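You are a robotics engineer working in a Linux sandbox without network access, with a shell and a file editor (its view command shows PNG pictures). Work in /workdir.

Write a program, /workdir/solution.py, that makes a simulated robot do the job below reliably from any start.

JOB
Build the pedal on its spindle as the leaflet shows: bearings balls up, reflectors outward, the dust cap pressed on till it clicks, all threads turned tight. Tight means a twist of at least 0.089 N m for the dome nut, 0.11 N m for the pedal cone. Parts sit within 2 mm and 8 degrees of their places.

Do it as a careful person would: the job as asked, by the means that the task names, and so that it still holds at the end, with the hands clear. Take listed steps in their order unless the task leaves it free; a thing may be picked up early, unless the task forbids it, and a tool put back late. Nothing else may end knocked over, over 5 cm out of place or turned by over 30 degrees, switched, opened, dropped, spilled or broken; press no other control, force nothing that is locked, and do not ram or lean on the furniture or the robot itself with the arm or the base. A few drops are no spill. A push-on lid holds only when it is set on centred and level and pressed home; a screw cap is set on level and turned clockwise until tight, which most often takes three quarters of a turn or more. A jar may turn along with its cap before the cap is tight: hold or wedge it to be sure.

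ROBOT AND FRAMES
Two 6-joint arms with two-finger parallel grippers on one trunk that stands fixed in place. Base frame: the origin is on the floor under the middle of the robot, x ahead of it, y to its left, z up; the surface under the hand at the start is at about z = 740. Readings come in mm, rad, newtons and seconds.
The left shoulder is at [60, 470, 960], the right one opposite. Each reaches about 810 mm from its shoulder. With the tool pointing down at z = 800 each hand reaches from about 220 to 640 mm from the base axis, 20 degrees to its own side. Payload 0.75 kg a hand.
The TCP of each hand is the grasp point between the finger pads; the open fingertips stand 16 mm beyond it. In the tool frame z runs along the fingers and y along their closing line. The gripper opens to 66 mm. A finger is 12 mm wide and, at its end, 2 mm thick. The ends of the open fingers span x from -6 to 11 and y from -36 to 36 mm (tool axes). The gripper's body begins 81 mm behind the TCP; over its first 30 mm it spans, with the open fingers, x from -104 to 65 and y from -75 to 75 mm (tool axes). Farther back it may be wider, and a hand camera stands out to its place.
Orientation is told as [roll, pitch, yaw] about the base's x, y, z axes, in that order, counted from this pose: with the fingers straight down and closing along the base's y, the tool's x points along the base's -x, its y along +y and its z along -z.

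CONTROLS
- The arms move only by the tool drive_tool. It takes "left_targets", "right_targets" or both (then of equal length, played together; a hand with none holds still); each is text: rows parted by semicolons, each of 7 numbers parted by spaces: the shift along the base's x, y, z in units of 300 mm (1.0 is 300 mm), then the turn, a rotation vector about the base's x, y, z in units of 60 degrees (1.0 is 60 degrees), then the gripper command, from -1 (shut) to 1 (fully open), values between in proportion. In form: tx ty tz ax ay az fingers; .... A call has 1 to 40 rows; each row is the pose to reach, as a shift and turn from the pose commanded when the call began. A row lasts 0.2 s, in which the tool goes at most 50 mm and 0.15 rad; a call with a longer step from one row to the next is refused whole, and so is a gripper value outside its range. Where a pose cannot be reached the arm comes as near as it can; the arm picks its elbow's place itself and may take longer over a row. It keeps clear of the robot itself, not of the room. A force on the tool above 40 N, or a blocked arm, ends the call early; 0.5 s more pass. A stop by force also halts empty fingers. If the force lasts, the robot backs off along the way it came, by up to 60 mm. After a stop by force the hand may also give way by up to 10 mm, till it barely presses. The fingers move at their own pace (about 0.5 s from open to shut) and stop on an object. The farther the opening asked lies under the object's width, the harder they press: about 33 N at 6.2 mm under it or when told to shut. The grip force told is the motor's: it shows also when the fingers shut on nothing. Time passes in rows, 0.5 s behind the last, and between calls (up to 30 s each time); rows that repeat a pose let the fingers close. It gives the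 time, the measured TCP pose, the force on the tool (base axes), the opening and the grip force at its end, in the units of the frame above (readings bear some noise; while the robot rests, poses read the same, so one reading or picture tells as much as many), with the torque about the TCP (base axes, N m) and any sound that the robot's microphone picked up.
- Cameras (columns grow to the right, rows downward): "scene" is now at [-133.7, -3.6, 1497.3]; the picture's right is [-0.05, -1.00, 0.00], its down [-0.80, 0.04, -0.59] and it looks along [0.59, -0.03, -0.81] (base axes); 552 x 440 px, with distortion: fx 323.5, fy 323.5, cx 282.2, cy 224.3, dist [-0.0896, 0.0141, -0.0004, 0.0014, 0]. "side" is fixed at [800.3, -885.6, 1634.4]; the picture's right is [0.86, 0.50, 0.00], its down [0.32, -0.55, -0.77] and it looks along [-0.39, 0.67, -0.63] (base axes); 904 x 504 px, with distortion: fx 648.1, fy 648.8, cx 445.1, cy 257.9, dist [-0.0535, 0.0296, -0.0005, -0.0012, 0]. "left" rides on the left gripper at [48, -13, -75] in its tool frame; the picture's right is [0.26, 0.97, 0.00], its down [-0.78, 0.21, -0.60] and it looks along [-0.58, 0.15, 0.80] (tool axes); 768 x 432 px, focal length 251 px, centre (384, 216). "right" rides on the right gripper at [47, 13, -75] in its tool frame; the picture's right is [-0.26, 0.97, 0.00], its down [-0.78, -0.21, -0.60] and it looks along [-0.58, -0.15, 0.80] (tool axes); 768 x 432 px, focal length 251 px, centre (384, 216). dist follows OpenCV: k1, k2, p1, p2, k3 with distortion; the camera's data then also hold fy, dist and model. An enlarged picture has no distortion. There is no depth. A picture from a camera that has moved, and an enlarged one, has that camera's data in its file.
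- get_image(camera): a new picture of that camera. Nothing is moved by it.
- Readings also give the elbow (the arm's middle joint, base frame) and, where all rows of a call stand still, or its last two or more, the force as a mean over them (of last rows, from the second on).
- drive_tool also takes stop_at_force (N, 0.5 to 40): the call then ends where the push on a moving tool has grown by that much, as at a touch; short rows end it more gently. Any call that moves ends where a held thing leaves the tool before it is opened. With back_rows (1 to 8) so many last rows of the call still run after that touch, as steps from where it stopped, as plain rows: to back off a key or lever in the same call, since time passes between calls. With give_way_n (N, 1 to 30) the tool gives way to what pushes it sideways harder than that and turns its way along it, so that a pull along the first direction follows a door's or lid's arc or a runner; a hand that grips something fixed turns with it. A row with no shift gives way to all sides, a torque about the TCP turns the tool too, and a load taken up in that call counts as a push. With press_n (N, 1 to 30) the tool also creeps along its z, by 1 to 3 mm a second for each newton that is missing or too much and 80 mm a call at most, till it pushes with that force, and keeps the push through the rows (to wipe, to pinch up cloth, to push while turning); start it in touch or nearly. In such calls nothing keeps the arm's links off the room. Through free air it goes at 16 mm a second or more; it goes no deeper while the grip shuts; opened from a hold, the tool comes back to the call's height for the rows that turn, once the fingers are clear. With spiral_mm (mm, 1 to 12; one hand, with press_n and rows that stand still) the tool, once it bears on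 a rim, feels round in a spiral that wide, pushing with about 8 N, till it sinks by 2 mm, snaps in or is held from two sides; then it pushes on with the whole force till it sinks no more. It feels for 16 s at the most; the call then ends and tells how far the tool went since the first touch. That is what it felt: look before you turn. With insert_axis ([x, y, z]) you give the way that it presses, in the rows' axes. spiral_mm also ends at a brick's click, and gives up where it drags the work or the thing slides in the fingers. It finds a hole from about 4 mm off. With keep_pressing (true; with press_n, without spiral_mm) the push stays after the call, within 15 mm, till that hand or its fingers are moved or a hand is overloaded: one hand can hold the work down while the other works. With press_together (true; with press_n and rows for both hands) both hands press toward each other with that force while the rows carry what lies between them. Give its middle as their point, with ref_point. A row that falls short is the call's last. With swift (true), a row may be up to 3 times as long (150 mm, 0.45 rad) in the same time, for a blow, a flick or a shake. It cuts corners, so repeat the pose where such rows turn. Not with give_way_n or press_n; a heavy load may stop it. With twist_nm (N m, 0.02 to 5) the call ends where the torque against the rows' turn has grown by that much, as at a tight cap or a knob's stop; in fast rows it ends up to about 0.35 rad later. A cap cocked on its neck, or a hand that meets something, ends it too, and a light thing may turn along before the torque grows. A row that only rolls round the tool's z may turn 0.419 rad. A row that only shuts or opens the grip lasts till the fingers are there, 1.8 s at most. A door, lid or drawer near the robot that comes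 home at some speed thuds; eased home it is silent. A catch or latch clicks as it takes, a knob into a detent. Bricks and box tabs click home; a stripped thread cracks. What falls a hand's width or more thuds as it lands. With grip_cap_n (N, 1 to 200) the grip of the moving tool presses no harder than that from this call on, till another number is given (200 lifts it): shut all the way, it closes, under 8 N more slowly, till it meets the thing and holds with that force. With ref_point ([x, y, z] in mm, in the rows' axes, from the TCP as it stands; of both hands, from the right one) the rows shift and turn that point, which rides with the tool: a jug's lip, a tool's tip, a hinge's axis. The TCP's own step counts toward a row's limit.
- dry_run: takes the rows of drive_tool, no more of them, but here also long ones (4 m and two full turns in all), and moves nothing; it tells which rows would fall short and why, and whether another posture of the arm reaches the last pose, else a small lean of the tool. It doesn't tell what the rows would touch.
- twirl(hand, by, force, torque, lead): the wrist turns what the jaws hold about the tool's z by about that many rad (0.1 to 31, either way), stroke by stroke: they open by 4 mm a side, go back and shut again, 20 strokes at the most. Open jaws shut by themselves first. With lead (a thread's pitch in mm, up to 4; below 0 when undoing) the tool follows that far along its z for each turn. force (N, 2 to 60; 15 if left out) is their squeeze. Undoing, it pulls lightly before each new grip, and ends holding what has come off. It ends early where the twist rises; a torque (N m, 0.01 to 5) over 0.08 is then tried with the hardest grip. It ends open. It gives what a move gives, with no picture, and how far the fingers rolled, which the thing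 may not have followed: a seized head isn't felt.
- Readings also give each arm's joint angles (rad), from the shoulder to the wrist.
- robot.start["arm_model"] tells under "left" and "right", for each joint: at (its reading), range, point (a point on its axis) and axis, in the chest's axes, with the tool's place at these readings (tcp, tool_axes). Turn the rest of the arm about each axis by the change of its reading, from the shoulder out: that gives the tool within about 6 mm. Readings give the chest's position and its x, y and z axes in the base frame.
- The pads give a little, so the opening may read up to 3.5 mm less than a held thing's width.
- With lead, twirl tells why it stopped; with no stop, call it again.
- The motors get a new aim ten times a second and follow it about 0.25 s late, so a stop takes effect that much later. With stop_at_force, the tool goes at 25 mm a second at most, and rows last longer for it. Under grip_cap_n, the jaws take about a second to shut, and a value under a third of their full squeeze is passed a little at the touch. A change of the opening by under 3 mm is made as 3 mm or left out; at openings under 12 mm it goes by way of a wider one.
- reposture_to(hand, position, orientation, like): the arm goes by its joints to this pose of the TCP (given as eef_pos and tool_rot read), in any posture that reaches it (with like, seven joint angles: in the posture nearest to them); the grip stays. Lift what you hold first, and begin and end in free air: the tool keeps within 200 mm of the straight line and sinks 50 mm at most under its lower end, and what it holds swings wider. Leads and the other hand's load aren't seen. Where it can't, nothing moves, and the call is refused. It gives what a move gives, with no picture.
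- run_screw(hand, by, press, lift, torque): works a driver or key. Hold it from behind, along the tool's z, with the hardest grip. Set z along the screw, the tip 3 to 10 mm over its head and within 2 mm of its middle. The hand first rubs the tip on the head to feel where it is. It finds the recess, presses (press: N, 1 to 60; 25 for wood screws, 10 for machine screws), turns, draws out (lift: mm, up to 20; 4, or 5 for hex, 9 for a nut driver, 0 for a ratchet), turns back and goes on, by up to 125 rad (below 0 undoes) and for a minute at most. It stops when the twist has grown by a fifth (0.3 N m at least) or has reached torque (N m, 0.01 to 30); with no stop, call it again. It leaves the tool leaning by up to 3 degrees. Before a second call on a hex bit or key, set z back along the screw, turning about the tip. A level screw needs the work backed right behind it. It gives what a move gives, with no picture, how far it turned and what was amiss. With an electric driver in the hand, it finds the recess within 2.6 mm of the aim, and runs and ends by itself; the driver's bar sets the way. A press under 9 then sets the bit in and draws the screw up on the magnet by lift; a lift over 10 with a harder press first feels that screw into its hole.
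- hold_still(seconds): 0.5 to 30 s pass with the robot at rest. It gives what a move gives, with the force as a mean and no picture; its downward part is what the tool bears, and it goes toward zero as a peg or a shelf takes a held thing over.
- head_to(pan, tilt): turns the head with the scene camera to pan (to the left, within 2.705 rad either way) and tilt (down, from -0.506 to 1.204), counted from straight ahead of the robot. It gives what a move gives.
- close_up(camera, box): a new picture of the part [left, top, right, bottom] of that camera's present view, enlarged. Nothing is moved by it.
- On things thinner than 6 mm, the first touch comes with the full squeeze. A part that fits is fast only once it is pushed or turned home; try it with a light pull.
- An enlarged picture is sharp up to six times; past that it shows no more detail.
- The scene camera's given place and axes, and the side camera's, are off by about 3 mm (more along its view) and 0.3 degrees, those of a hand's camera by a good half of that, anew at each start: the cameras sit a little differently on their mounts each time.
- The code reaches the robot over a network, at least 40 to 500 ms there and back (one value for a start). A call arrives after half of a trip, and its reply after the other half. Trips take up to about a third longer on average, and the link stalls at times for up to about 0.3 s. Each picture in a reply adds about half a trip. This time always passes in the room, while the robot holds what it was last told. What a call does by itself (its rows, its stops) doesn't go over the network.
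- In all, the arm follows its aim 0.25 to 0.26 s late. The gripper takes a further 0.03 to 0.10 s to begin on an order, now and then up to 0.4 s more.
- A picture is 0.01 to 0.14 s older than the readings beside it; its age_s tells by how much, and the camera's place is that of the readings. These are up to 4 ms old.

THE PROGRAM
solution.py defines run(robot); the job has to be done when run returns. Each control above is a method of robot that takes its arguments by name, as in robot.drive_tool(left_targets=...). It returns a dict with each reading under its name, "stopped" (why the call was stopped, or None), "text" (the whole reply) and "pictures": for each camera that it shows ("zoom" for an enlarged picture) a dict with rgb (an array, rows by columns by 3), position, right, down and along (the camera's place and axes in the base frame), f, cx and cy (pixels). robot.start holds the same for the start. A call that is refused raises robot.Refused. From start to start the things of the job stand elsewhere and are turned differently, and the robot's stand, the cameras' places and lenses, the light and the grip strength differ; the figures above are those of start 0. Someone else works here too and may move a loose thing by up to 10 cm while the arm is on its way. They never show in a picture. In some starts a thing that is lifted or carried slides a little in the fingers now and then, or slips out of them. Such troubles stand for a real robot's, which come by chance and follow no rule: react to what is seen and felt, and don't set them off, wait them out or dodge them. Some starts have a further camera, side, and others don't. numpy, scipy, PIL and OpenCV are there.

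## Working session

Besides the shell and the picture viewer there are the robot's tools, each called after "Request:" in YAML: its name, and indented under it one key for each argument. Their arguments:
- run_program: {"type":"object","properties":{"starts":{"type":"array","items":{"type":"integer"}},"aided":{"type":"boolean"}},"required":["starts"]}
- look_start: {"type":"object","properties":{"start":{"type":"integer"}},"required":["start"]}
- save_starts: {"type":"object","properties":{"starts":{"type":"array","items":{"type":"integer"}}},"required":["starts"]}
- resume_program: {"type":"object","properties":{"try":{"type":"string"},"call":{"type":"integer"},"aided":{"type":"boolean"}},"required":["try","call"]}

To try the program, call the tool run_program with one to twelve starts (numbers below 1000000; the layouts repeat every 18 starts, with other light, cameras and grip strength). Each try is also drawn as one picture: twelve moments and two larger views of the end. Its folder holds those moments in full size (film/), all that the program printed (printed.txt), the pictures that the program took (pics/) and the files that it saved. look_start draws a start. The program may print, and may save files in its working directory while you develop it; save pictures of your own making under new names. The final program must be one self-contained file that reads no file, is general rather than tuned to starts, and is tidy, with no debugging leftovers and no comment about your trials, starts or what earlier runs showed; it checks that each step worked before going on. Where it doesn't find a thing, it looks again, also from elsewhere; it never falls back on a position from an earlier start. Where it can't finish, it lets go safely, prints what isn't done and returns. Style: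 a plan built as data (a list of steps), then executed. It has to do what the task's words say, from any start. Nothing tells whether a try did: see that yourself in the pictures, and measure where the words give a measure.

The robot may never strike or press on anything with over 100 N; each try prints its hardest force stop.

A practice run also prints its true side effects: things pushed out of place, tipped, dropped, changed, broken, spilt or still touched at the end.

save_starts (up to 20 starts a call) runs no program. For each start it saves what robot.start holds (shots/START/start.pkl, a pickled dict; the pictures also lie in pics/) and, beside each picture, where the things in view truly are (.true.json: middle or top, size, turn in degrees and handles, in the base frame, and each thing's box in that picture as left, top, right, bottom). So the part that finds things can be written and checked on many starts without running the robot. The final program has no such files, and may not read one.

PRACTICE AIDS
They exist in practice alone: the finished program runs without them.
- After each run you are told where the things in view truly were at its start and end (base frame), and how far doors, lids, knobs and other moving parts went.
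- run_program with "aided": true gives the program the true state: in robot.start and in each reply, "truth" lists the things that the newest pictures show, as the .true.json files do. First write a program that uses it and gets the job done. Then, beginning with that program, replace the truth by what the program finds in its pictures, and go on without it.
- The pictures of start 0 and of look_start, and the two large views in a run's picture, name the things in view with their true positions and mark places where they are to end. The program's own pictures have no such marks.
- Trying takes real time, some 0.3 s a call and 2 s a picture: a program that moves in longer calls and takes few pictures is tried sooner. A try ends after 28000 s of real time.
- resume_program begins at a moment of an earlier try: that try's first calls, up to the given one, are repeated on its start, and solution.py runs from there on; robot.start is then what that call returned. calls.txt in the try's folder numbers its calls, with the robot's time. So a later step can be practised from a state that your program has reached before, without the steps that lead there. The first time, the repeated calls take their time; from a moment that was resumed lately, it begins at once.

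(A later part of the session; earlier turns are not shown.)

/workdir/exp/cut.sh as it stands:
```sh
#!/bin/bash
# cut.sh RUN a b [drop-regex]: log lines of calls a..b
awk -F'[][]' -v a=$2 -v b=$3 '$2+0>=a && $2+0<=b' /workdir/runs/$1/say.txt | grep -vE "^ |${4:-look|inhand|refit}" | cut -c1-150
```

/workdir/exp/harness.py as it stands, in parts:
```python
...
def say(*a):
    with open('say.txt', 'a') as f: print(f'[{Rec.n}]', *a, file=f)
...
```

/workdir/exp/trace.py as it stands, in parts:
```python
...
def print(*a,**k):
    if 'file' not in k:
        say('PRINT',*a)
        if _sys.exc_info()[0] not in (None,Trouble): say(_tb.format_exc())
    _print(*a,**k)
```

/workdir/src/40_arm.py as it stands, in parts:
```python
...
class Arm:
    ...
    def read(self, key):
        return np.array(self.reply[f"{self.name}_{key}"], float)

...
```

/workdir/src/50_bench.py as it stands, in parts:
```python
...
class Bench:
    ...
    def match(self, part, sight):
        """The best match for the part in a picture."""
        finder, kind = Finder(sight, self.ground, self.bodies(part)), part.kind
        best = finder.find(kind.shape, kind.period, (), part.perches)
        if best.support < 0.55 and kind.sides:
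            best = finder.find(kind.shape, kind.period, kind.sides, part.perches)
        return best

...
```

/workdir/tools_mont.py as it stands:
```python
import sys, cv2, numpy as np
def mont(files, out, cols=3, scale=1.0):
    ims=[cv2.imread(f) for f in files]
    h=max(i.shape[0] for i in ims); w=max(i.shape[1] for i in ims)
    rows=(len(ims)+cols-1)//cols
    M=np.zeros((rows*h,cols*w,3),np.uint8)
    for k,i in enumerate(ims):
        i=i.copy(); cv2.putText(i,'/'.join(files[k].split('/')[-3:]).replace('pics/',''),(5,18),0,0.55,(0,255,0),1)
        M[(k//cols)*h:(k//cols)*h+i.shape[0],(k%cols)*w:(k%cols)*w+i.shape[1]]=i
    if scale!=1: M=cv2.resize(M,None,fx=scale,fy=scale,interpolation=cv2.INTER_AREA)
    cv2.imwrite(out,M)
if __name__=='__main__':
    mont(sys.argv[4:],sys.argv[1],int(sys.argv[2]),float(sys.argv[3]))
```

```bash
cd /workdir && cat > exp/sl.py <<'E'
import re,glob,sys,numpy as np
for d in sorted(glob.glob(f'/workdir/runs/{sys.argv[1]}*')):
    T=open(d+'/say.txt').read().split('\n'); out=[]; last=None; trav=False; fresh=False
    for l in T:
        if 'fingers' in l: last=None
        if 'travel' in l: trav=True
        m=re.match(r'\[(\d+)\]\s+inhand ([a-z ]+) (\S+) \[(.*?)\] at \[(.*)\]',l)
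        if m and m[2]!='mount':
            v=np.array(m[4].split(),float); at=np.array(m[5].split(),float)
            if last is None: out.append(f"\n   {m[1]} {m[2][:9]:9s} pick {v[0]:.1f} {v[2]:.1f} ({v[3]:.0f} {v[4]:.0f}) z{at[2]:.1f}")
            elif trav: out.append(f" | trav {v[0]:.1f} {v[2]:.1f} ({v[3]:.0f} {v[4]:.0f})"+(' ***' if abs(v[[0,2]]).max()>0.8 or abs(v[3:5]).max()>3 else ''))
            last=at; trav=False
    print(d.split('/')[-1],''.join(out))
E
python3 exp/sl.py 039
```

```text
039_start1 
   101 seal      pick -0.4 -0.2 (-2 1) z13.1 | trav -0.0 -0.1 (-0 -0)
   178 bearing   pick -0.0 -0.1 (0 0) z14.7 | trav -0.1 0.2 (0 -0)
   277 studded p pick 0.3 0.2 (0 -0) z13.1 | trav -0.1 0.2 (-0 -0)
   349 barrel    pick -0.6 0.2 (0 -0) z67.2 | trav -0.0 0.1 (-0 0)
   404 tread blo pick 0.0 1.1 (1 0) z63.8 | trav -0.0 0.1 (0 0)
   442 tread blo pick 0.4 0.2 (-0 0) z68.0 | trav -0.1 0.2 (-0 0)
   502 reflector pick -0.1 0.2 (1 -0) z65.1 | trav 0.8 -0.0 (-0 1)
   574 reflector pick 0.6 0.0 (1 -0) z63.8 | trav 0.1 -0.3 (0 -0)
   718 outer pla pick 0.3 0.2 (0 -0) z13.7 | trav 0.0 0.1 (0 -0)
   776 washer    pick 0.0 -0.1 (0 -1) z13.8 | trav -0.0 0.1 (-0 -0)
   822 washer    pick 0.1 -0.0 (0 -1) z13.1 | trav 0.1 -0.1 (0 0)
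   856 dome nut  pick -0.2 -0.2 (0 -0) z18.2 | trav 0.0 -0.3 (-0 0)
   975 dome nut  pick 0.2 -0.2 (-0 0) z19.2 | trav -0.1 0.2 (0 -0)
   1473 bearing   pick 0.8 -0.2 (-0 0) z14.3 | trav 0.1 -0.1 (0 0)
   1520 cone      pick 0.3 0.3 (-0 -0) z19.4 | trav -0.1 0.0 (-0 -0)
   1624 dust cap  pick -0.6 -0.6 (0 0) z21.2 | trav -0.0 0.0 (0 -0)
039_start11 
   43 seal      pick 0.3 -0.3 (2 1) z13.7 | trav 0.0 0.0 (0 0)
   99 bearing   pick 0.3 -0.1 (0 1) z14.1 | trav -0.1 -0.4 (1 -4) ***
   174 studded p pick -0.1 0.7 (0 -0) z17.8 | trav -0.0 0.1 (-0 0)
   232 barrel    pick -0.1 -0.6 (0 -0) z66.8 | trav 0.0 -0.3 (-0 -0)
   289 tread blo pick 0.4 1.2 (1 0) z68.3 | trav -1.4 0.7 (-1 -1) ***
   335 tread blo pick 0.4 0.6 (0 -0) z67.7 | trav -0.0 0.1 (0 -0)
   401 reflector pick -0.2 0.1 (-0 -0) z62.0 | trav -0.1 0.1 (-0 -0)
   434 reflector pick -0.7 0.1 (-0 -0) z59.2 | trav -0.0 -0.0 (-0 0)
   547 outer pla pick 0.1 0.5 (0 -0) z13.5 | trav -0.1 0.2 (0 -0)
   590 washer    pick -0.0 -0.1 (0 -0) z14.5 | trav -0.1 0.2 (0 -0)
   635 washer    pick -0.2 0.1 (-0 -0) z13.4 | trav 0.0 0.0 (-0 -0)
   690 dome nut  pick 0.1 -0.1 (-0 -0) z19.1 | trav -0.0 0.1 (0 0)
   716 dome nut  pick 0.9 0.1 (0 0) z17.1 | trav 0.1 -0.2 (-0 -0)
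   864 dome nut  pick 0.0 0.4 (0 0) z20.1 | trav -0.0 0.1 (0 0)
   895 dome nut  pick -0.1 0.1 (0 0) z17.8 | trav 0.0 -0.1 (-0 0)
   1128 bearing   pick -0.1 -0.5 (0 1) z14.7 | trav -0.1 -0.3 (1 -3)
   1191 cone      pick 0.1 -0.2 (1 2) z17.2 | trav 0.1 -0.0 (0 1)
   1220 cone      pick -0.0 0.3 (-0 -1) z18.9 | trav 0.0 0.0 (0 0)
   1360 dust cap  pick 0.1 -0.2 (0 0) z20.5 | trav 0.0 -0.0 (0 0)
039_start13 
   93 seal      pick -0.7 0.1 (-2 1) z14.2 | trav -0.1 0.2 (-0 -0)
039_start2 
   100 seal      pick -0.7 0.0 (4 0) z13.5 | trav -0.0 0.1 (0 -0)
   172 bearing   pick -0.4 0.1 (0 0) z14.4 | trav -0.0 0.2 (-0 1)
   260 studded p pick 0.3 -1.0 (0 0) z16.8
039_start3 
   70 seal      pick -1.6 -0.1 (3 1) z13.2 | trav -0.1 0.3 (0 -0)
   146 bearing   pick -0.2 0.1 (0 0) z14.4 | trav -0.1 0.2 (-0 0)
   244 studded p pick 0.4 0.2 (0 0) z69.2 | trav -0.1 0.1 (0 -0)
   266 studded p pick 0.6 0.3 (0 0) z74.4 | trav 0.0 0.0 (0 0)
   314 studded p pick -0.5 0.3 (-0 -0) z17.4 | trav -0.0 -0.0 (0 -0)
   379 barrel    pick -0.6 0.4 (0 -0) z66.3 | trav 0.0 0.2 (0 0)
   428 tread blo pick -0.5 1.0 (1 0) z67.4 | trav -0.0 -0.0 (0 -0)
   487 tread blo pick -0.9 0.4 (0 0) z67.7 | trav -1.6 1.6 (-0 -2) ***
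   529 reflector pick -0.4 0.1 (-0 -0) z65.9 | trav -0.0 0.4 (0 0)
   597 reflector pick -0.7 -0.3 (1 -1) z63.4 | trav -0.0 0.3 (0 0) | trav 1.5 0.2 (-1 2) ***
   1013 outer pla pick -0.0 0.5 (0 0) z14.6 | trav -0.1 0.3 (1 -0)
   1059 washer    pick -0.1 -0.2 (0 -0) z13.9 | trav 0.9 0.9 (1 0) ***
   1125 washer    pick 0.1 0.1 (1 -0) z15.1 | trav 0.0 -0.1 (-0 0)
   1167 dome nut  pick 0.0 0.0 (-0 -0) z19.4 | trav 0.1 -0.2 (-0 0)
   1359 dome nut  pick -0.5 -0.1 (0 -0) z18.7 | trav 0.0 -0.1 (0 0)
   1528 bearing   pick 0.6 0.1 (0 0) z13.9 | trav -0.0 0.1 (-0 0)
   1578 cone      pick -0.7 0.8 (1 -1) z19.1 | trav -0.2 0.2 (0 -1)
   1678 dust cap  pick 0.1 0.1 (0 0) z21.7 | trav 0.0 -0.0 (0 0)
039_start4 
   75 seal      pick -0.4 0.1 (-2 1) z14.2 | trav -0.0 0.1 (-0 -0)
   137 bearing   pick -0.2 0.2 (0 0) z14.1 | trav -0.0 -0.5 (1 -3)
   270 studded p pick 0.0 0.8 (0 -1) z14.8 | trav 0.0 0.2 (-0 -0)
   339 barrel    pick -0.2 0.7 (1 0) z68.0 | trav -0.0 -0.4 (-0 -0)
   421 tread blo pick 0.7 0.4 (-1 1) z67.9 | trav 0.0 -0.1 (-0 -0)
   483 tread blo pick 0.1 0.2 (-1 0) z66.7 | trav 0.0 0.1 (0 0)
   527 reflector pick -0.6 0.6 (0 -0) z64.9 | trav -0.1 -0.0 (-0 -0)
   653 reflector pick -0.3 0.1 (-0 -0) z64.9 | trav 0.2 -0.4 (-0 -0)
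   728 outer pla pick 0.1 0.2 (0 -0) z14.6 | trav 0.0 0.1 (-0 -0)
   781 washer    pick -0.0 -0.0 (0 0) z13.1 | trav -0.0 0.1 (0 0)
   823 washer    pick 0.4 0.1 (0 0) z13.4 | trav -0.1 0.1 (-1 -0)
   876 dome nut  pick -0.3 0.4 (-1 -0) z19.7 | trav -0.1 0.2 (0 1)
   1086 dome nut  pick -0.1 0.5 (-0 -0) z19.8 | trav -0.1 0.4 (0 1)
   1537 bearing   pick -0.5 0.1 (0 -0) z14.7 | trav -0.1 0.3 (-1 1)
   1599 cone      pick -0.8 0.1 (-1 -0) z17.6 | trav -0.2 0.4 (-1 0)
   1625 cone      pick 0.0 0.6 (-0 -0) z19.8 | trav -0.1 0.1 (-0 0)
   1721 dust cap  pick 0.1 0.3 (-0 0) z22.8 | trav -0.0 0.0 (-0 0)
039_start5 
   52 seal      pick 0.1 0.5 (1 1) z14.9 | trav -0.0 0.1 (0 -0)
   99 bearing   pick -0.4 -0.4 (0 -1) z14.0 | trav 0.1 -0.1 (-0 0)
   233 studded p pick 0.1 0.1 (-0 0) z13.6 | trav -0.0 0.2 (-0 -0)
   305 barrel    pick 0.5 0.2 (-0 0) z67.3 | trav 0.0 -0.2 (0 -0)
   384 tread blo pick -1.0 0.9 (1 0) z68.4 | trav -0.0 0.3 (-0 0)
   421 tread blo pick -0.2 1.5 (1 0) z68.4 | trav -0.0 0.0 (-0 -0)
   480 reflector pick -1.0 0.6 (-0 -1) z64.9 | trav -0.2 0.2 (-0 -0)
   509 reflector pick 0.1 0.7 (-1 0) z66.9 | trav -0.0 0.1 (-0 0)
   612 reflector pick -1.4 0.7 (-0 -1) z65.9 | trav -0.1 0.2 (0 0)
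   646 reflector pick -0.0 0.1 (-1 -0) z65.6 | trav 0.1 -0.0 (0 0)
   718 outer pla pick -0.0 0.1 (0 0) z14.4 | trav 0.0 0.1 (0 -0)
   757 washer    pick 0.0 -0.2 (0 0) z13.9 | trav -0.3 0.4 (0 0)
   816 washer    pick 0.6 0.2 (0 0) z14.9 | trav -0.3 0.5 (0 0)
   873 dome nut  pick -0.1 -0.0 (0 -0) z19.9 | trav -0.0 0.1 (-0 0)
   909 dome nut  pick -0.4 0.1 (0 0) z19.8 | trav 0.1 -0.4 (0 -0)
   1073 dome nut  pick -1.1 -0.3 (-0 0) z18.7 | trav -0.0 -0.0 (0 -0)
   1100 dome nut  pick -0.4 -0.0 (0 0) z18.3 | trav 0.1 -0.2 (-0 0)
   1211 bearing   pick 1.1 0.2 (-0 0) z14.6 | trav -0.0 0.2 (0 0)
   1289 cone      pick 0.7 0.1 (0 0) z12.7 | trav -0.0 -0.0 (0 0)
   1317 cone      pick -0.6 -1.1 (0 -0) z19.4 | trav -0.2 0.3 (1 -1)
039_start7 
   83 seal      pick 0.2 0.3 (2 1) z13.1 | trav -0.0 0.2 (0 0)
   135 bearing   pick 0.1 0.2 (-0 0) z15.6 | trav -0.1 0.2 (-0 0)
   248 studded p pick 0.5 -0.0 (-1 0) z1.3 | trav 0.2 0.6 (1 -1)
   274 studded p pick -0.2 0.7 (0 -0) z17.8 | trav 0.0 -0.4 (-0 -0)
   340 barrel    pick -0.1 0.8 (-0 -0) z67.9 | trav -0.0 0.1 (0 -0)
   400 tread blo pick 0.3 1.1 (2 0) z67.5 | trav -1.4 0.9 (-1 -1) ***
   441 tread blo pick -0.1 1.1 (-1 0) z67.5 | trav -0.1 -0.0 (0 -0)
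   497 reflector pick -0.9 0.2 (0 -1) z65.4 | trav 0.1 -0.1 (-0 0)
   590 reflector pick -1.0 0.3 (-1 -1) z66.4 | trav -0.1 0.2 (-0 0)
   683 outer pla pick -0.2 0.8 (0 0) z14.5 | trav -0.0 0.2 (0 -0)
   731 washer    pick 0.7 0.3 (0 -0) z13.8 | trav -0.2 0.3 (0 -0)
   777 washer    pick -0.0 0.1 (0 0) z14.7 | trav -0.3 0.4 (-0 0)
   829 dome nut  pick -0.5 -0.2 (-0 0) z20.0 | trav 0.2 -0.6 (0 -0)
   973 dome nut  pick -0.2 0.3 (-0 -0) z19.1 | trav 0.1 -0.2 (0 0)
   1283 bearing   pick -0.0 -0.2 (-0 1) z13.3 | trav 0.0 0.1 (-0 0)
   1338 cone      pick 0.1 0.0 (0 -0) z18.5 | trav -0.2 0.2 (-0 -0)
   1415 dust cap  pick 0.3 -0.3 (0 0) z22.6 | trav -0.0 0.0 (-0 -0)
```

```bash
cd /workdir && exp/cut.sh 039_start1 486 700 'look|inhand|settle|bands' | cut -c1-150 | awk 'NR<=125'
```

```text
[486]   travel [300 480 1010] miss [-0 1 -1 -0 -0 0] cpu 0.0
[487] ===== 8 fit the first reflector real 688 cpu 56
[487] PLAN reflector: right w12.7 pitch0 pick lean-0 az74 put lean0 az125 at [384 -44 791] final=True cost 0.4 cpu 0.0
[489]   travel [462 -292 880] miss [1 -0 0 -0 -0 0] cpu 0.0
[491]   refit reflector 0.85 [-0.6 1.0 0.2 -0.0 -0.0 3.5]
[492]   glide [0.3 0.6 0.5 0.2 0.0 0.4] F [3 0 5] 20.8
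[494]   refit reflector 0.81 [-0.0 -0.1 0.4 -0.0 0.1 -0.2]
[495]   glide [0.3 0.1 1.6 0.0 -0.1 0.1] F [4 2 6] 20.8
[497]   refit reflector 0.81 [-0.1 -0.5 0.2 0.2 -0.1 1.1]
[500]   fingers 9.2 -> 12.4 15.5N [0.3 -0.2 0.0 -0.1 0.0 -0.0]
[501]   glide [0.4 0.4 1.5 0.1 -0.2 0.1] F [-1 -1 -8] 12.2
[503]   travel [383 -40 938] miss [-0 1 -1 -0 0 -0] cpu 0.0
[505]   refit tread block 0.84 [-0.6 0.2 0.0 -0.1 -0.1 -0.1]
[505]   >> off seat [1.4 -1.2 82.5 -0.4 -0.4 0.1] gates [60.0] TRUE [23 -33 163] tilt 0 yaw 0
[506]   glide [-0.7 0.2 0.8 0.0 0.1 -0.1] F [3 5 6] 12.2
[518]   refit tread block 0.81 [-0.6 0.3 0.0 -0.1 -0.1 -0.1]
[518]   >> off seat [-0.7 1.4 63.4 1.2 0.2 0.2] gates [60.0] TRUE [22 -32 144] tilt 1 yaw 0
[532]   refit tread block 0.80 [-0.6 0.3 0.0 -0.1 -0.1 -0.1]
[532]   >> off seat [0.7 0.3 62.6 1.0 -0.2 0.6] gates [60.0] TRUE [23 -33 143] tilt 1 yaw 1
[535]   refit tread block 0.76 [-0.7 0.3 0.0 -0.1 -0.1 0.0]
[535]   >> off seat [0.7 0.3 62.7 1.1 -0.2 0.2] gates [60.0] TRUE [23 -33 143] tilt 1 yaw 0
[538]   refit tread block 0.71 [-0.8 0.3 0.0 -0.0 -0.3 0.0]
[538]   >> off seat [-0.3 -1.0 53.9 0.3 0.5 0.4] gates [60.0] TRUE [22 -34 134] tilt 0 yaw 0
[539]   glide [0.2 1.2 4.2 0.4 -0.5 0.2] F [5 4 5] 12.2 push 2 z 137.6
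[540]   glide [0.8 1.3 3.7 0.4 -0.3 0.1] F [5 4 6] 12.2 push 2 z 122.9
[541]   glide [-1.5 0.7 1.1 0.5 0.1 -0.1] F [6 6 13] 12.2 push 2 z 110.9
[542]   fingers 20.7 -> 21.2 0.1N [-0.0 0.2 0.3 0.1 0.0 0.0]
[543]   glide [1.1 -0.2 1.5 0.1 -0.1 -0.0] F [-2 -2 -9] 21.2
[545]   refit reflector 0.60 [0.3 -0.7 0.0 -0.1 0.3 -2.7]
[545]   refit reflector 0.63 [0.3 -1.0 -1.6 0.1 0.4 -2.7]
[545]   refit reflector 0.62 [0.2 -0.1 -0.3 2.3 0.7 -0.1]
[545]   refit reflector 0.60 [0.2 0.0 -1.2 3.1 0.9 0.2]
[545]   refit reflector 0.59 [0.1 -0.5 -1.7 3.2 1.5 -0.7]
[545]   SEATED 1.5 from 12 reflector 0.63 [0.3 -1.0 1.4 0.1 0.4 -2.7] TRUE [23 -34 81] tilt 0 yaw -4
[546]   glide [0.4 0.1 0.6 0.4 -0.3 0.3] F [15 19 -0] 17.2
[549]   fingers 3.0 -> 2.3 0.1N [-0.2 -0.5 -0.4 -0.1 0.1 0.0]
[550]   glide [-0.0 0.6 2.1 0.3 -0.1 -0.1] F [4 6 5] 2.5 push 0 z 116.3
[551]   glide [-0.5 -0.1 -2.2 0.1 0.0 -0.0] F [-0 -4 8] 3.1 push 0 z 112.7
[552]   glide [-1.0 0.0 -1.8 -0.1 0.1 -0.1] F [7 8 2] 3.1 push 3 z 112.3
[553]   glide [-0.7 0.5 -0.7 0.1 0.3 0.2] F [10 10 23] 4.0 push 12 z 111.2
[553]   NOTE pushed [-0.7 0.5 0.3 0.1 0.3 0.2] [10 10 23]
[554]   glide [0.9 -0.7 0.0 0.1 -0.2 -0.1] F [-2 -2 -8] 22.9
[555]   glide [-0.3 -0.1 0.5 0.0 0.0 0.1] F [-1 -3 -8] 22.9
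[557]   refit reflector 0.62 [-0.3 0.2 -0.1 1.8 0.5 -1.2]
[557]   refit reflector 0.60 [-0.3 -0.1 -1.4 2.0 0.6 -0.4]
[557]   SEATED 0.5 from 3 reflector 0.62 [-0.3 0.2 -0.1 1.8 0.5 -1.2] TRUE [23 -35 81] tilt 0 yaw -2
[558]   travel [300 -480 1010] miss [-2 -1 -1 0 0 -0] cpu 0.0
[559] ===== 9 fit the second reflector real 787 cpu 61
[559] PLAN reflector: right w12.7 pitch-10 pick lean-10 az76 put lean-10 az-55 at [337 24 791] final=True cost 0.9 cpu 0.0
[561]   travel [455 -327 878] miss [0 -1 1 0 -0 0] cpu 0.0
[563]   refit reflector 0.81 [-0.5 0.7 0.2 -0.1 -0.0 1.8]
[564]   glide [1.4 0.6 -0.2 0.3 -0.2 0.1] F [4 2 5] 21.0
[566]   refit reflector 0.78 [0.0 0.0 0.2 0.1 0.1 -0.9]
[568]   glide [-0.1 0.4 -0.3 -0.0 0.3 -0.0] F [4 3 4] 21.0
[570]   refit reflector 0.76 [-0.1 -0.1 0.1 -0.0 0.0 -0.3]
[572]   fingers 9.2 -> 12.4 11.2N [-0.7 -0.1 -0.2 -0.1 0.1 -0.0]
[573]   glide [0.4 0.8 1.2 0.1 -0.2 0.1] F [-3 -0 -9] 12.2
[575]   travel [340 20 937] miss [-1 0 -3 -0 -0 0] cpu 0.2
[577]   refit tread block 0.72 [0.4 0.5 0.0 0.0 0.1 -1.1]
[577]   >> off seat [-0.6 -0.9 84.8 0.6 -0.6 1.5] gates [60.0] TRUE [-24 33 165] tilt 1 yaw -180
[578]   glide [-0.1 -0.5 -0.5 -0.3 0.1 -0.1] F [4 4 7] 12.2
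[592]   refit tread block 0.70 [0.4 0.5 0.0 -0.1 0.0 -1.3]
[592]   >> off seat [0.2 -5.1 65.3 -5.3 0.7 0.2] gates [60.0] TRUE [-22 34 145] tilt 1 yaw 179
[593]   glide [-0.9 -0.6 -4.0 -0.4 0.1 0.1] F [14 21 1] 12.2
[597]   refit tread block 0.63 [0.3 0.4 0.0 -0.1 0.1 -1.6]
[597]   >> off seat [0.6 0.8 64.2 -0.3 -0.5 -0.4] gates [60.0] TRUE [-22 38 144] tilt 6 yaw 179
[601]   refit tread block 0.53 [0.7 -0.4 0.0 0.1 0.1 -1.4]
[601]   >> off seat [-1.9 1.7 53.0 -0.2 0.6 -0.6] gates [60.0] TRUE [-24 38 133] tilt 7 yaw 179
[602]   glide [0.3 0.8 -0.6 -0.0 0.2 -0.1] F [-2 -3 -8] 12.2
[603]   glide [0.5 -0.9 -1.0 -0.1 0.0 -0.1] F [14 21 -0] 12.2
[614]   refit tread block 0.59 [0.3 0.5 -0.0 -0.0 0.0 -1.3]
[614]   >> off seat [0.2 -0.8 63.1 0.1 0.1 -0.0] gates [60.0] TRUE [-22 36 142] tilt 7 yaw 179
[625]   refit tread block 0.61 [0.3 0.6 0.0 -0.1 0.0 -1.6]
[625]   >> off seat [0.2 1.2 63.3 0.3 -0.3 0.1] gates [60.0] TRUE [-23 38 143] tilt 7 yaw 179
[630]   refit tread block 0.61 [0.3 0.6 0.0 -0.0 0.0 -1.5]
[630]   >> off seat [0.6 0.5 63.5 -0.2 -0.2 -0.4] gates [60.0] TRUE [-22 38 143] tilt 7 yaw 179
[633]   refit tread block 0.53 [0.6 -0.0 0.1 0.3 0.3 -1.6]
[633]   >> off seat [-1.7 -0.1 53.1 -1.1 0.6 -0.7] gates [60.0] TRUE [-24 38 132] tilt 8 yaw 179
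[634]   glide [1.2 -1.6 -0.1 -0.0 -0.3 -0.1] F [13 20 1] 12.2 push 2 z 139.1
[635]   glide [1.2 -2.2 -1.9 -0.4 0.1 -0.3] F [3 7 8] 12.2 push 2 z 130.1
[636]   glide [1.8 -3.0 -4.0 -0.6 0.1 -0.4] F [3 8 8] 12.2 push 2 z 123.1
[637]   glide [2.6 -3.8 -3.8 -0.7 0.0 -0.1] F [2 7 10] 12.2 push 2 z 116.5
[638]   fingers 20.7 -> 21.2 0.0N [-0.1 -0.2 -0.1 0.0 0.0 0.0]
[639]   glide [-0.4 0.2 -1.6 0.1 0.0 0.3] F [-2 -2 -8] 21.2
[641]   refit reflector 0.40 [0.3 -0.0 0.1 -0.3 -0.0 -0.8]
[641]   refit reflector 0.39 [0.3 0.2 -0.3 -0.3 -0.3 -0.6]
[641]   refit reflector 0.38 [0.4 0.4 -0.8 -0.4 -0.5 -0.4]
[641]   refit reflector 0.39 [0.3 -0.2 0.2 1.8 1.1 -0.9]
[641]   refit reflector 0.41 [0.4 -0.6 0.1 1.1 0.8 -0.5]
[641]   refit reflector 0.39 [0.3 0.3 -0.0 1.4 1.0 -1.1]
[641]   refit reflector 0.38 [0.5 -0.1 -0.0 0.7 0.7 -1.0]
[641]   refit reflector 0.40 [0.2 -0.1 -0.4 0.8 0.0 -0.6]
[641]   SEATED 12.2 from 20 reflector 0.41 [0.4 -0.6 12.1 1.1 0.8 -0.5] TRUE [23 -35 81] tilt 0 yaw -1
[642]   travel [340 21 913] miss [1 -0 0 0 -0 -0] cpu 0.0
[644]   glide [0.0 0.4 1.3 0.2 -0.0 0.1] F [3 6 7] 17.2
[647]   fingers 3.0 -> 2.3 0.0N [-0.4 -0.5 0.5 -0.2 0.1 -0.0]
[648]   glide [0.4 -0.9 1.7 0.0 -0.2 0.1] F [4 7 5] 2.3 push 0 z 124.5
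[649]   glide [0.3 -0.6 1.2 -0.2 0.1 -0.4] F [4 8 8] 2.5 push 0 z 114.3
[650]   glide [0.9 -1.6 -1.3 -0.6 -0.0 -0.4] F [7 14 10] 3.1 push 0 z 112.0
[651]   glide [1.1 -0.6 -0.9 -0.1 0.0 -0.1] F [-10 -15 6] 3.6 push 9 z 111.5
[651]   NOTE pushed [1.1 -0.6 0.1 -0.1 0.0 -0.1] [-10 -15 6]
[652]   glide [-0.2 0.2 -3.3 -0.1 0.1 -0.1] F [5 6 -6] 22.9
[653]   glide [0.7 0.3 -0.3 0.1 -0.1 0.0] F [-2 -2 -8] 22.9
[655]   refit reflector 0.37 [0.1 0.3 -2.0 -0.6 -0.4 -1.1]
[655]   refit reflector 0.34 [0.2 -0.1 0.5 1.0 -0.1 -0.7]
[655]   SEATED inf from 3 reflector 0.37 [0.1 0.3 -2.0 -0.6 -0.4 -1.1] TRUE [23 -33 81] tilt 0 yaw 0
[656]   glide [-1.1 -0.8 -1.2 -0.5 0.2 0.1] F [-10 -17 0] 16.8
[661]   fingers 3.0 -> 3.8 0.1N [-0.2 0.4 0.1 0.1 0.0 0.0]
[662]   glide [-0.5 -0.0 0.7 0.1 0.1 -0.2] F [4 7 6] 3.8 push 0 z 125.3
[663]   glide [0.8 -0.5 0.6 0.1 -0.2 0.1] F [2 5 6] 3.8 push 0 z 115.7
[664]   glide [-0.3 -0.8 -2.8 -0.2 0.0 -0.3] F [12 23 4] 3.1 push 0 z 113.4
[665]   glide [0.1 -0.8 -2.7 -0.3 0.2 -0.3] F [5 8 10] 3.1 push 4 z 113.4
[666]   glide [0.7 -1.3 -2.6 -0.3 0.3 -0.1] F [-4 -6 8] 3.1 push 7 z 113.3
[667]   glide [0.8 -1.4 -2.5 -0.3 -0.0 -0.1] F [-11 -15 10] 3.1 push 11 z 113.1
[668]   glide [0.7 -1.5 -2.4 -0.3 -0.0 -0.2] F [9 18 24] 3.1 push 14 z 113.0
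[669]   ! drive_tool stopped in row 1 (right hand): the held thing left the tool; the commanded pose is now the measured one
[669]   glide [0.8 -1.7 -2.4 -0.5 0.0 -0.1] F [6 10 6] 2.9 push 17 z 113.1
[670]   glide [0.7 -1.4 -2.4 -0.4 0.1 -0.0] F [-11 -15 20] 2.9 push 21 z 113.0
[671]   glide [0.8 -1.1 -2.4 -0.2 0.0 -0.2] F [4 10 31] 2.9 push 24 z 113.0
[672]   glide [0.8 -1.1 -2.4 -0.2 0.0 -0.1] F [8 14 34] 2.9 push 27 z 113.0
[672]   NOTE pushed [0.8 -1.1 -1.4 -0.2 0.0 -0.1] [8 14 34]
[673]   ! drive_tool stopped in row 2 (right hand): the force on the tool passed its limit at 40 N (the readings are from after the stop); the command
[673]   glide [0.2 -0.2 6.1 -0.2 0.1 0.3] F [-0 -0 2] 2.7
[673] TROUBLE stopped in row 2 (right hand): the force on the tool passed its limit at 40 N (the readings are from after the stop); the commanded pose
[673] PRINT fit the second reflector: stopped in row 2 (right hand): the force on the tool passed its limit at 40 N (the readings are from after the s
```

```bash
cd /workdir && grep -E "^\[(574|577|592|597|601|614|630|633)\].*inhand" runs/039_start1/say.txt; python3 tools_mont.py v/m.png 2 1 runs/039_start1/ov/0{574,577,592,597,601,633}_h.jpg; cat src/30_fit.py
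```

```text
[574]   inhand reflector 0.70 [0.6 -0.6 0.0 0.7 -0.1 -0.4] at [-6.9 -0.6 63.8]
[577]   inhand reflector 0.71 [0.1 0.0 -0.3 0.0 -0.1 -0.5] at [-6.9 -0.5 63.5]
[592]   inhand reflector 0.74 [-4.4 -3.4 -1.6 3.6 -4.6 0.6] at [-11.2 -3.9 61.9]
[597]   inhand reflector 0.78 [-0.2 0.0 -1.0 -0.2 -0.7 0.6] at [-11.4 -3.9 61.0]
[601]   inhand reflector 0.76 [0.8 0.2 0.3 -0.2 1.0 -0.0] at [-10.6 -3.7 61.2]
[614]   inhand reflector 0.79 [-0.2 -0.1 -0.2 0.0 -0.3 0.2] at [-10.9 -3.8 61.0]
[630]   inhand reflector 0.80 [-0.2 -0.1 -0.4 0.2 -0.4 0.5] at [-11.0 -3.9 60.5]
[633]   inhand reflector 0.81 [0.8 -0.0 -0.5 0.0 0.6 0.3] at [-10.3 -4.0 60.0]
# ---------------------------------------------------------------- fitting shapes to pictures

class Picture:
    """An undistorted picture with maps of its edges."""

    def __init__(self, data):
        self.rgb, self.f, self.centre = data["rgb"], data["f"], np.array([data["cx"], data["cy"]])
        self.size = np.array(self.rgb.shape[1::-1])
        u, _, vt = np.linalg.svd(np.array([data["right"], data["down"], data["along"]]).T)
        self.told = pose(data["position"], u @ vt)
        self.light = np.log(self.rgb.astype(np.float32) + 20)
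        self.tensor = self._tensor(self.light, 1.1)
        self.responses = {}

    @staticmethod
    def _tensor(light, blur):
        smooth = cv2.GaussianBlur(light, (0, 0), blur)
        gx, gy = (cv2.Sobel(smooth, cv2.CV_32F, i, 1 - i, scale=1 / 8) for i in (1, 0))
        return np.dstack([(gx * gx).sum(2), (gx * gy).sum(2), (gy * gy).sum(2)])

    @staticmethod
    def _strength(tensor, nx, ny):
        """The contrast of edges whose normal is near (nx, ny)."""
        across = tensor[..., 0] * nx * nx + 2 * tensor[..., 1] * nx * ny + tensor[..., 2] * ny * ny
        along = tensor[..., 0] + tensor[..., 2] - across
        return np.sqrt(np.maximum(across - 5 * along, 0))

    @cached_property
    def colours(self):
        """For each material, how well each pixel fits it, from 0 to 1; a rim of zeros is added."""
        features = self.light @ np.float32([[1 / 3, 1, 0], [1 / 3, -1, 1], [1 / 3, 0, -1]]) - np.float32([5.05, 0.15, 0.25])
        wood = features[np.all(abs(features) < (0.7, 0.15, 0.14), axis=2)]
        features -= np.median(np.vstack([wood[::9], np.zeros((500, 3))]), axis=0)
        odds = np.array([np.exp(-0.5 * np.sum(((features - m[:3]) / m[3:]) ** 2, 2)) for m in MATERIALS])
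        rivals = odds[WOOD] + odds[RED] + 0.02
        return np.pad([odd / (rivals + odd * (material > RED)) for material, odd in enumerate(odds)], ((0, 0), (1, 1), (1, 1)))

    def lookup(self, maps, layers, pixels, shrink=1):
        """Values at these pixels in maps that have a rim and may be shrunken."""
        spots = np.clip((pixels + 0.5) / shrink + 1, 0, np.array(maps.shape[:0:-1]) - 1).astype(int)
        return maps[layers, spots[..., 1], spots[..., 0]]

    def project(self, points):
        """Pixels of points in the camera's axes."""
        return self.f * points[..., :2] / np.maximum(points[..., 2:], 1e-3) + self.centre

    def ray(self, pixels):
        pixels = np.asarray(pixels, float)
        return np.concatenate([(pixels - self.centre) / self.f, np.ones(pixels.shape[:-1] + (1,))], -1)

    def shows(self, pixels, margin=3):
        return np.all((pixels > margin) & (pixels < self.size - 1 - margin), axis=-1)

    def crossings(self, pixels, normals, reach, keep=5):
        """Offsets along the normals, and clearness from 0 to 1, of the best edges near each pixel."""
        offsets = np.arange(-reach - 1, reach + 2, dtype=float)
        tangents = normals[:, ::-1] * [1, -1]
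        tensor = 0
        for aside in (-2, 0, 2):
            spots = (pixels + aside * tangents)[:, None] + offsets[:, None] * normals[:, None]
            tensor = tensor + cv2.remap(self.tensor, spots.astype(np.float32), None, cv2.INTER_LINEAR) / 3
        profile = self._strength(tensor, normals[:, :1], normals[:, 1:])
        before, here, after = profile[:, :-2], profile[:, 1:-1], profile[:, 2:]
        clear = np.where((here > before) & (here >= after), here ** 2 / (here ** 2 + 0.03 ** 2), 0)
        fine = offsets[1:-1] + np.clip(0.5 * (after - before) / np.maximum(2 * here - before - after, 1e-6), -0.5, 0.5)
        best = np.argsort(-clear * np.exp(-0.5 * (fine / reach) ** 2), axis=1)[:, :keep]
        return np.take_along_axis(fine, best, 1), np.take_along_axis(clear, best, 1)

    def response(self, shrink):
        """For eight directions, how much an edge near each pixel of a shrunken picture stands out."""
        if shrink not in self.responses:
            small = cv2.resize(self.light, None, fx=1 / shrink, fy=1 / shrink, interpolation=cv2.INTER_AREA)
            tensor, layers = self._tensor(small, 0.8), []
            for angle in np.arange(8) * np.pi / 8:
                strength = self._strength(tensor, float(np.cos(angle)), float(np.sin(angle)))
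                clear = strength ** 2 / (strength ** 2 + (0.04 * shrink ** 0.5) ** 2)
                layers.append(cv2.GaussianBlur(clear, (0, 0), 0.8) - 0.5 * cv2.GaussianBlur(clear, (0, 0), 5))
            self.responses[shrink] = np.pad(layers, ((0, 0), (1, 1), (1, 1)))
        return self.responses[shrink]

    def edginess(self, pixels, normals, shrink):
        directions = np.round(np.arctan2(normals[:, 1], normals[:, 0]) * 8 / np.pi).astype(int) % 8
        return self.lookup(self.response(shrink), directions, pixels, shrink)


@dataclass(eq=False)
class Sight:
    """Pictures taken from one camera pose, with the bodies that ride along and block the view."""
    pictures: list
    pose: np.ndarray
    spread: np.ndarray = None
    riders: list = field(default_factory=list)

    def samples(self, body, picture, others=()):
        """The body's edge samples in plain view: points, pixels, pixel normals and weights."""
        eye = self.pose[:3, 3]
        points, tangents, weights = body.shape.outline(carry(inverse(body.pose), eye))
        points, tangents = carry(body.pose, points), tangents @ body.pose[:3, :3].T
        back = inverse(self.pose)
        local = carry(back, points)
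        pixels = picture.project(local)
        chosen = np.flatnonzero((weights > 0) & (local[:, 2] > 12) & picture.shows(pixels))
        chosen = chosen[~self.hidden(points[chosen], [body, *others])]
        along = picture.project(carry(back, points[chosen] + 0.1 * tangents[chosen])) - pixels[chosen]
        weights = weights[chosen] * np.minimum(1, norm(along, axis=1) * 10 * body.shape.step / 4)
        return points[chosen], pixels[chosen], unit(along)[:, ::-1] * [1, -1], weights, chosen

    def faces(self, body, others=()):
        """The body's coloured samples in plain view, but for steel that mirrors the table: points and materials."""
        faces = body.shape.faces
        points, normals, materials = carry(body.pose, faces[:, :3]), faces[:, 3:6] @ body.pose[:3, :3].T, faces[:, 6].astype(int)
        rays = unit(self.pose[:3, 3] - points)
        facing = np.sum(rays * normals, 1)
        mirrors = (materials == STEEL) & (2 * facing * normals[:, 2] < rays[:, 2])
        chosen = (facing > 0.15) & ~mirrors & ~self.hidden(points, [body, *others])
        return points[chosen], materials[chosen]

    def pixels(self, picture, points):
        return picture.project(carry(inverse(self.pose), points))

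    def likeness(self, body, others=(), weights=None):
        """How well the last picture has the body's colours, from 0 to 1; a map may weigh its pixels."""
        picture = self.pictures[-1]
        points, materials = self.faces(body, others)
        pixels = self.pixels(picture, points)
        fits = picture.lookup(picture.colours, materials, pixels) * (1 if weights is None else picture.lookup(weights, 0, pixels))
        return fits.sum() / (picture.shows(pixels, -1).sum() + 0.5)

    def hidden(self, points, bodies):
        hidden = np.zeros(len(points), bool)
        for body in {id(b): b for b in bodies}.values():
            hidden |= body.hides(points, self.pose[:3, 3])
        local = carry(inverse(self.pose), points)
        for rider in self.riders:
            hidden |= rider.hides(local, np.zeros(3))
        return hidden

    def pixel_rates(self, picture, points):
        """How the pixels of points move as the points move: N x 2 x 3."""
        local = carry(inverse(self.pose), points)
        axes = self.pose[:3, :3].T
        return picture.f / local[:, 2, None, None] * (axes[:2] - (local[:, :2] / local[:, 2:])[:, :, None] * axes[2])

    def on_level(self, picture, pixels, z):
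        """Where the pixels' rays meet the height z."""
        rays = picture.ray(pixels) @ self.pose[:3, :3].T
        return self.pose[:3, 3] + rays * ((z - self.pose[2, 3]) / np.minimum(rays[..., 2:], -1e-3))


def doubt(across, up, tilt, yaw):
    """The covariance of a pose that may be off by so many mm and degrees."""
    return np.diag(np.maximum([across, across, up, tilt * DEG, tilt * DEG, yaw * DEG], 1e-4) ** 2)


def doubt_at(covariance, lever):
    """A pose's covariance, told for an origin that lies farther on by the lever."""
    shift = np.eye(6)
    shift[:3, 3:] = np.cross(lever, np.eye(3))
    return shift @ covariance @ shift.T


def twist_rates(rates, points, origin):
    """Extends rates by a point's shift to rates by a twist about the origin."""
    arms = (points - origin).reshape(len(points), *[1] * (rates.ndim - 2), 3)
    return np.concatenate([rates, np.cross(arms, rates)], -1)


def fit(sights, bodies, others=(), reaches=(12, 6, 3), priors=None, free=None):
    """Refines the sights and bodies that have a spread, and rates each body's support from 0 to 1.

    Returns the covariance of each of them.
    """
    free = free or [item for item in [*sights, *bodies] if item.spread is not None]
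    column = {item: 6 * k for k, item in enumerate(free)}
    means = {item: (priors or {}).get(item, item.pose) for item in free}
    stiffness = block_diag(np.zeros((0, 0)), *[np.linalg.inv(item.spread) for item in free])
    everything = [*bodies, *others]
    system = stiffness
    for reach in reaches:
        blocks = []
        for sight, (index, body) in itertools.product(sights, enumerate(bodies)):
            for picture in sight.pictures:
                points, pixels, normals, weights, _ = sight.samples(body, picture, everything)
                if len(points):
                    slopes = np.einsum("ni,nij->nj", normals, sight.pixel_rates(picture, points))
                    rows = np.zeros((len(points), len(stiffness)))
                    for item, sign in ((body, 1), (sight, -1)):
                        if item in column:
                            rows[:, column[item]:column[item] + 6] = sign * twist_rates(slopes, points, item.pose[:3, 3])
                    blocks.append((rows, weights, np.full(len(points), index), norm(slopes, axis=1), *picture.crossings(pixels, normals, reach)))
        if not blocks:
            for body in bodies:
                body.support = 0.0
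            break
        rows, weights, owners, scales, offsets, clear = (np.concatenate(part) for part in zip(*blocks))
        drift = np.concatenate([difference(item.pose, means[item]) for item in free] + [np.zeros(0)])
        step = np.zeros(len(stiffness))
        for width in np.geomspace(reach / 2, max(reach / 5, 1.0), 6):
            odds = clear * np.exp(-0.5 * ((offsets - (rows @ step)[:, None]) / width) ** 2)
            total = odds.sum(1) + 1e-9
            trust = weights * total / (total + 0.25) / (width ** 2 + (0.25 * scales) ** 2)
            system = rows.T @ (rows * trust[:, None]) + stiffness
            step = np.linalg.solve(system, rows.T @ (trust * (odds * offsets).sum(1) / total) - stiffness @ drift)
        for item, k in column.items():
            item.pose = nudged(item.pose, step[k:k + 6])
        match = (np.sqrt(clear) * np.exp(-0.5 * ((offsets - (rows @ step)[:, None]) / 1.8) ** 2)).max(1)
        for index, body in enumerate(bodies):
            mine = weights * (owners == index)
            body.support = float(mine @ match / (mine.sum() + 2))
    covariance = np.linalg.inv(system)
    return {item: covariance[k:k + 6, k:k + 6] for item, k in column.items()}


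def search(sight, bodies, mover, others=(), count=2500, keep=3):
    """Likely poses of the mover, a body or the sight itself, within about twice its spread."""
    random = np.random.default_rng(0)
    origin, layers = mover.pose[:3, 3], []
    for picture in sight.pictures:
        found = [sight.samples(body, picture, [*bodies, *others])[:4] for body in bodies]
        points, pixels, normals, weights = (np.concatenate(part) for part in zip(*found))
        if len(points) > 5:
            some = slice(None, None, 1 + len(points) // 260)
            rates = twist_rates(sight.pixel_rates(picture, points[some]), points[some], origin)
            layers.append((picture, pixels[some], rates * (-1 if mover is sight else 1), normals[some], weights[some]))
    if not layers:
        return [mover.pose]
    stiffness = np.linalg.inv(mover.spread)
    metric = sum(np.einsum("nij,nik->jk", rates, rates) / len(rates) for _, _, rates, _, _ in layers) / len(layers)
    travel = np.sqrt(np.trace(metric @ mover.spread))

    def rate(twists, shrink):
        total = -0.012 * np.sum(twists @ stiffness * twists, 1)
        for picture, pixels, rates, normals, weights in layers:
            spots = (pixels.ravel() + twists @ rates.reshape(-1, 6).T).reshape(len(twists), -1, 2)
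            total = total + picture.edginess(spots, normals, shrink) @ weights / weights.sum() / len(layers)
        return total

    def distinct(twists, scores, number, apart):
        chosen = []
        for k in np.argsort(-scores)[:400]:
            if all((twists[k] - c) @ metric @ (twists[k] - c) > apart ** 2 for c in chosen):
                chosen.append(twists[k])
                if len(chosen) == number:
                    break
        return np.array(chosen)

    shrink = 4 if travel > 30 else 2
    twists = 1.15 * random.normal(size=(count, 6)) @ np.linalg.cholesky(mover.spread).T
    twists[0] = 0
    for width in (2.5, 1.5, 0.9):
        seeds = distinct(twists, rate(twists, shrink), 12, 2.5 * shrink)
        jitter = np.linalg.cholesky(np.linalg.inv(metric / (0.6 * width * shrink) ** 2 + 4 * stiffness))
        twists = np.vstack([seeds, np.repeat(seeds, count // 30, 0) + random.normal(size=(len(seeds) * (count // 30), 6)) @ jitter.T])
    return [nudged(mover.pose, t) for t in distinct(twists, rate(twists, 2), keep, 2.5 * shrink)]


def settle_on(sight, bodies, mover, others=(), keep=3):
    """Puts the mover at the best of its likely poses, and tells the bodies' support there."""
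    start, tried = mover.pose, []
    for candidate in search(sight, bodies, mover, others, keep=keep):
        mover.pose = candidate
        fit([sight], bodies, others, (8, 4, 3), {mover: start}, [mover])
        drift = difference(mover.pose, start)
        supports = [body.support for body in bodies]
        tried.append((np.mean(supports) - 0.003 * drift @ np.linalg.solve(mover.spread, drift), mover.pose, supports))
    _, mover.pose, supports = max(tried, key=lambda outcome: outcome[0])
    for body, support in zip(bodies, supports):
        body.support = support
    return np.mean(supports)
```

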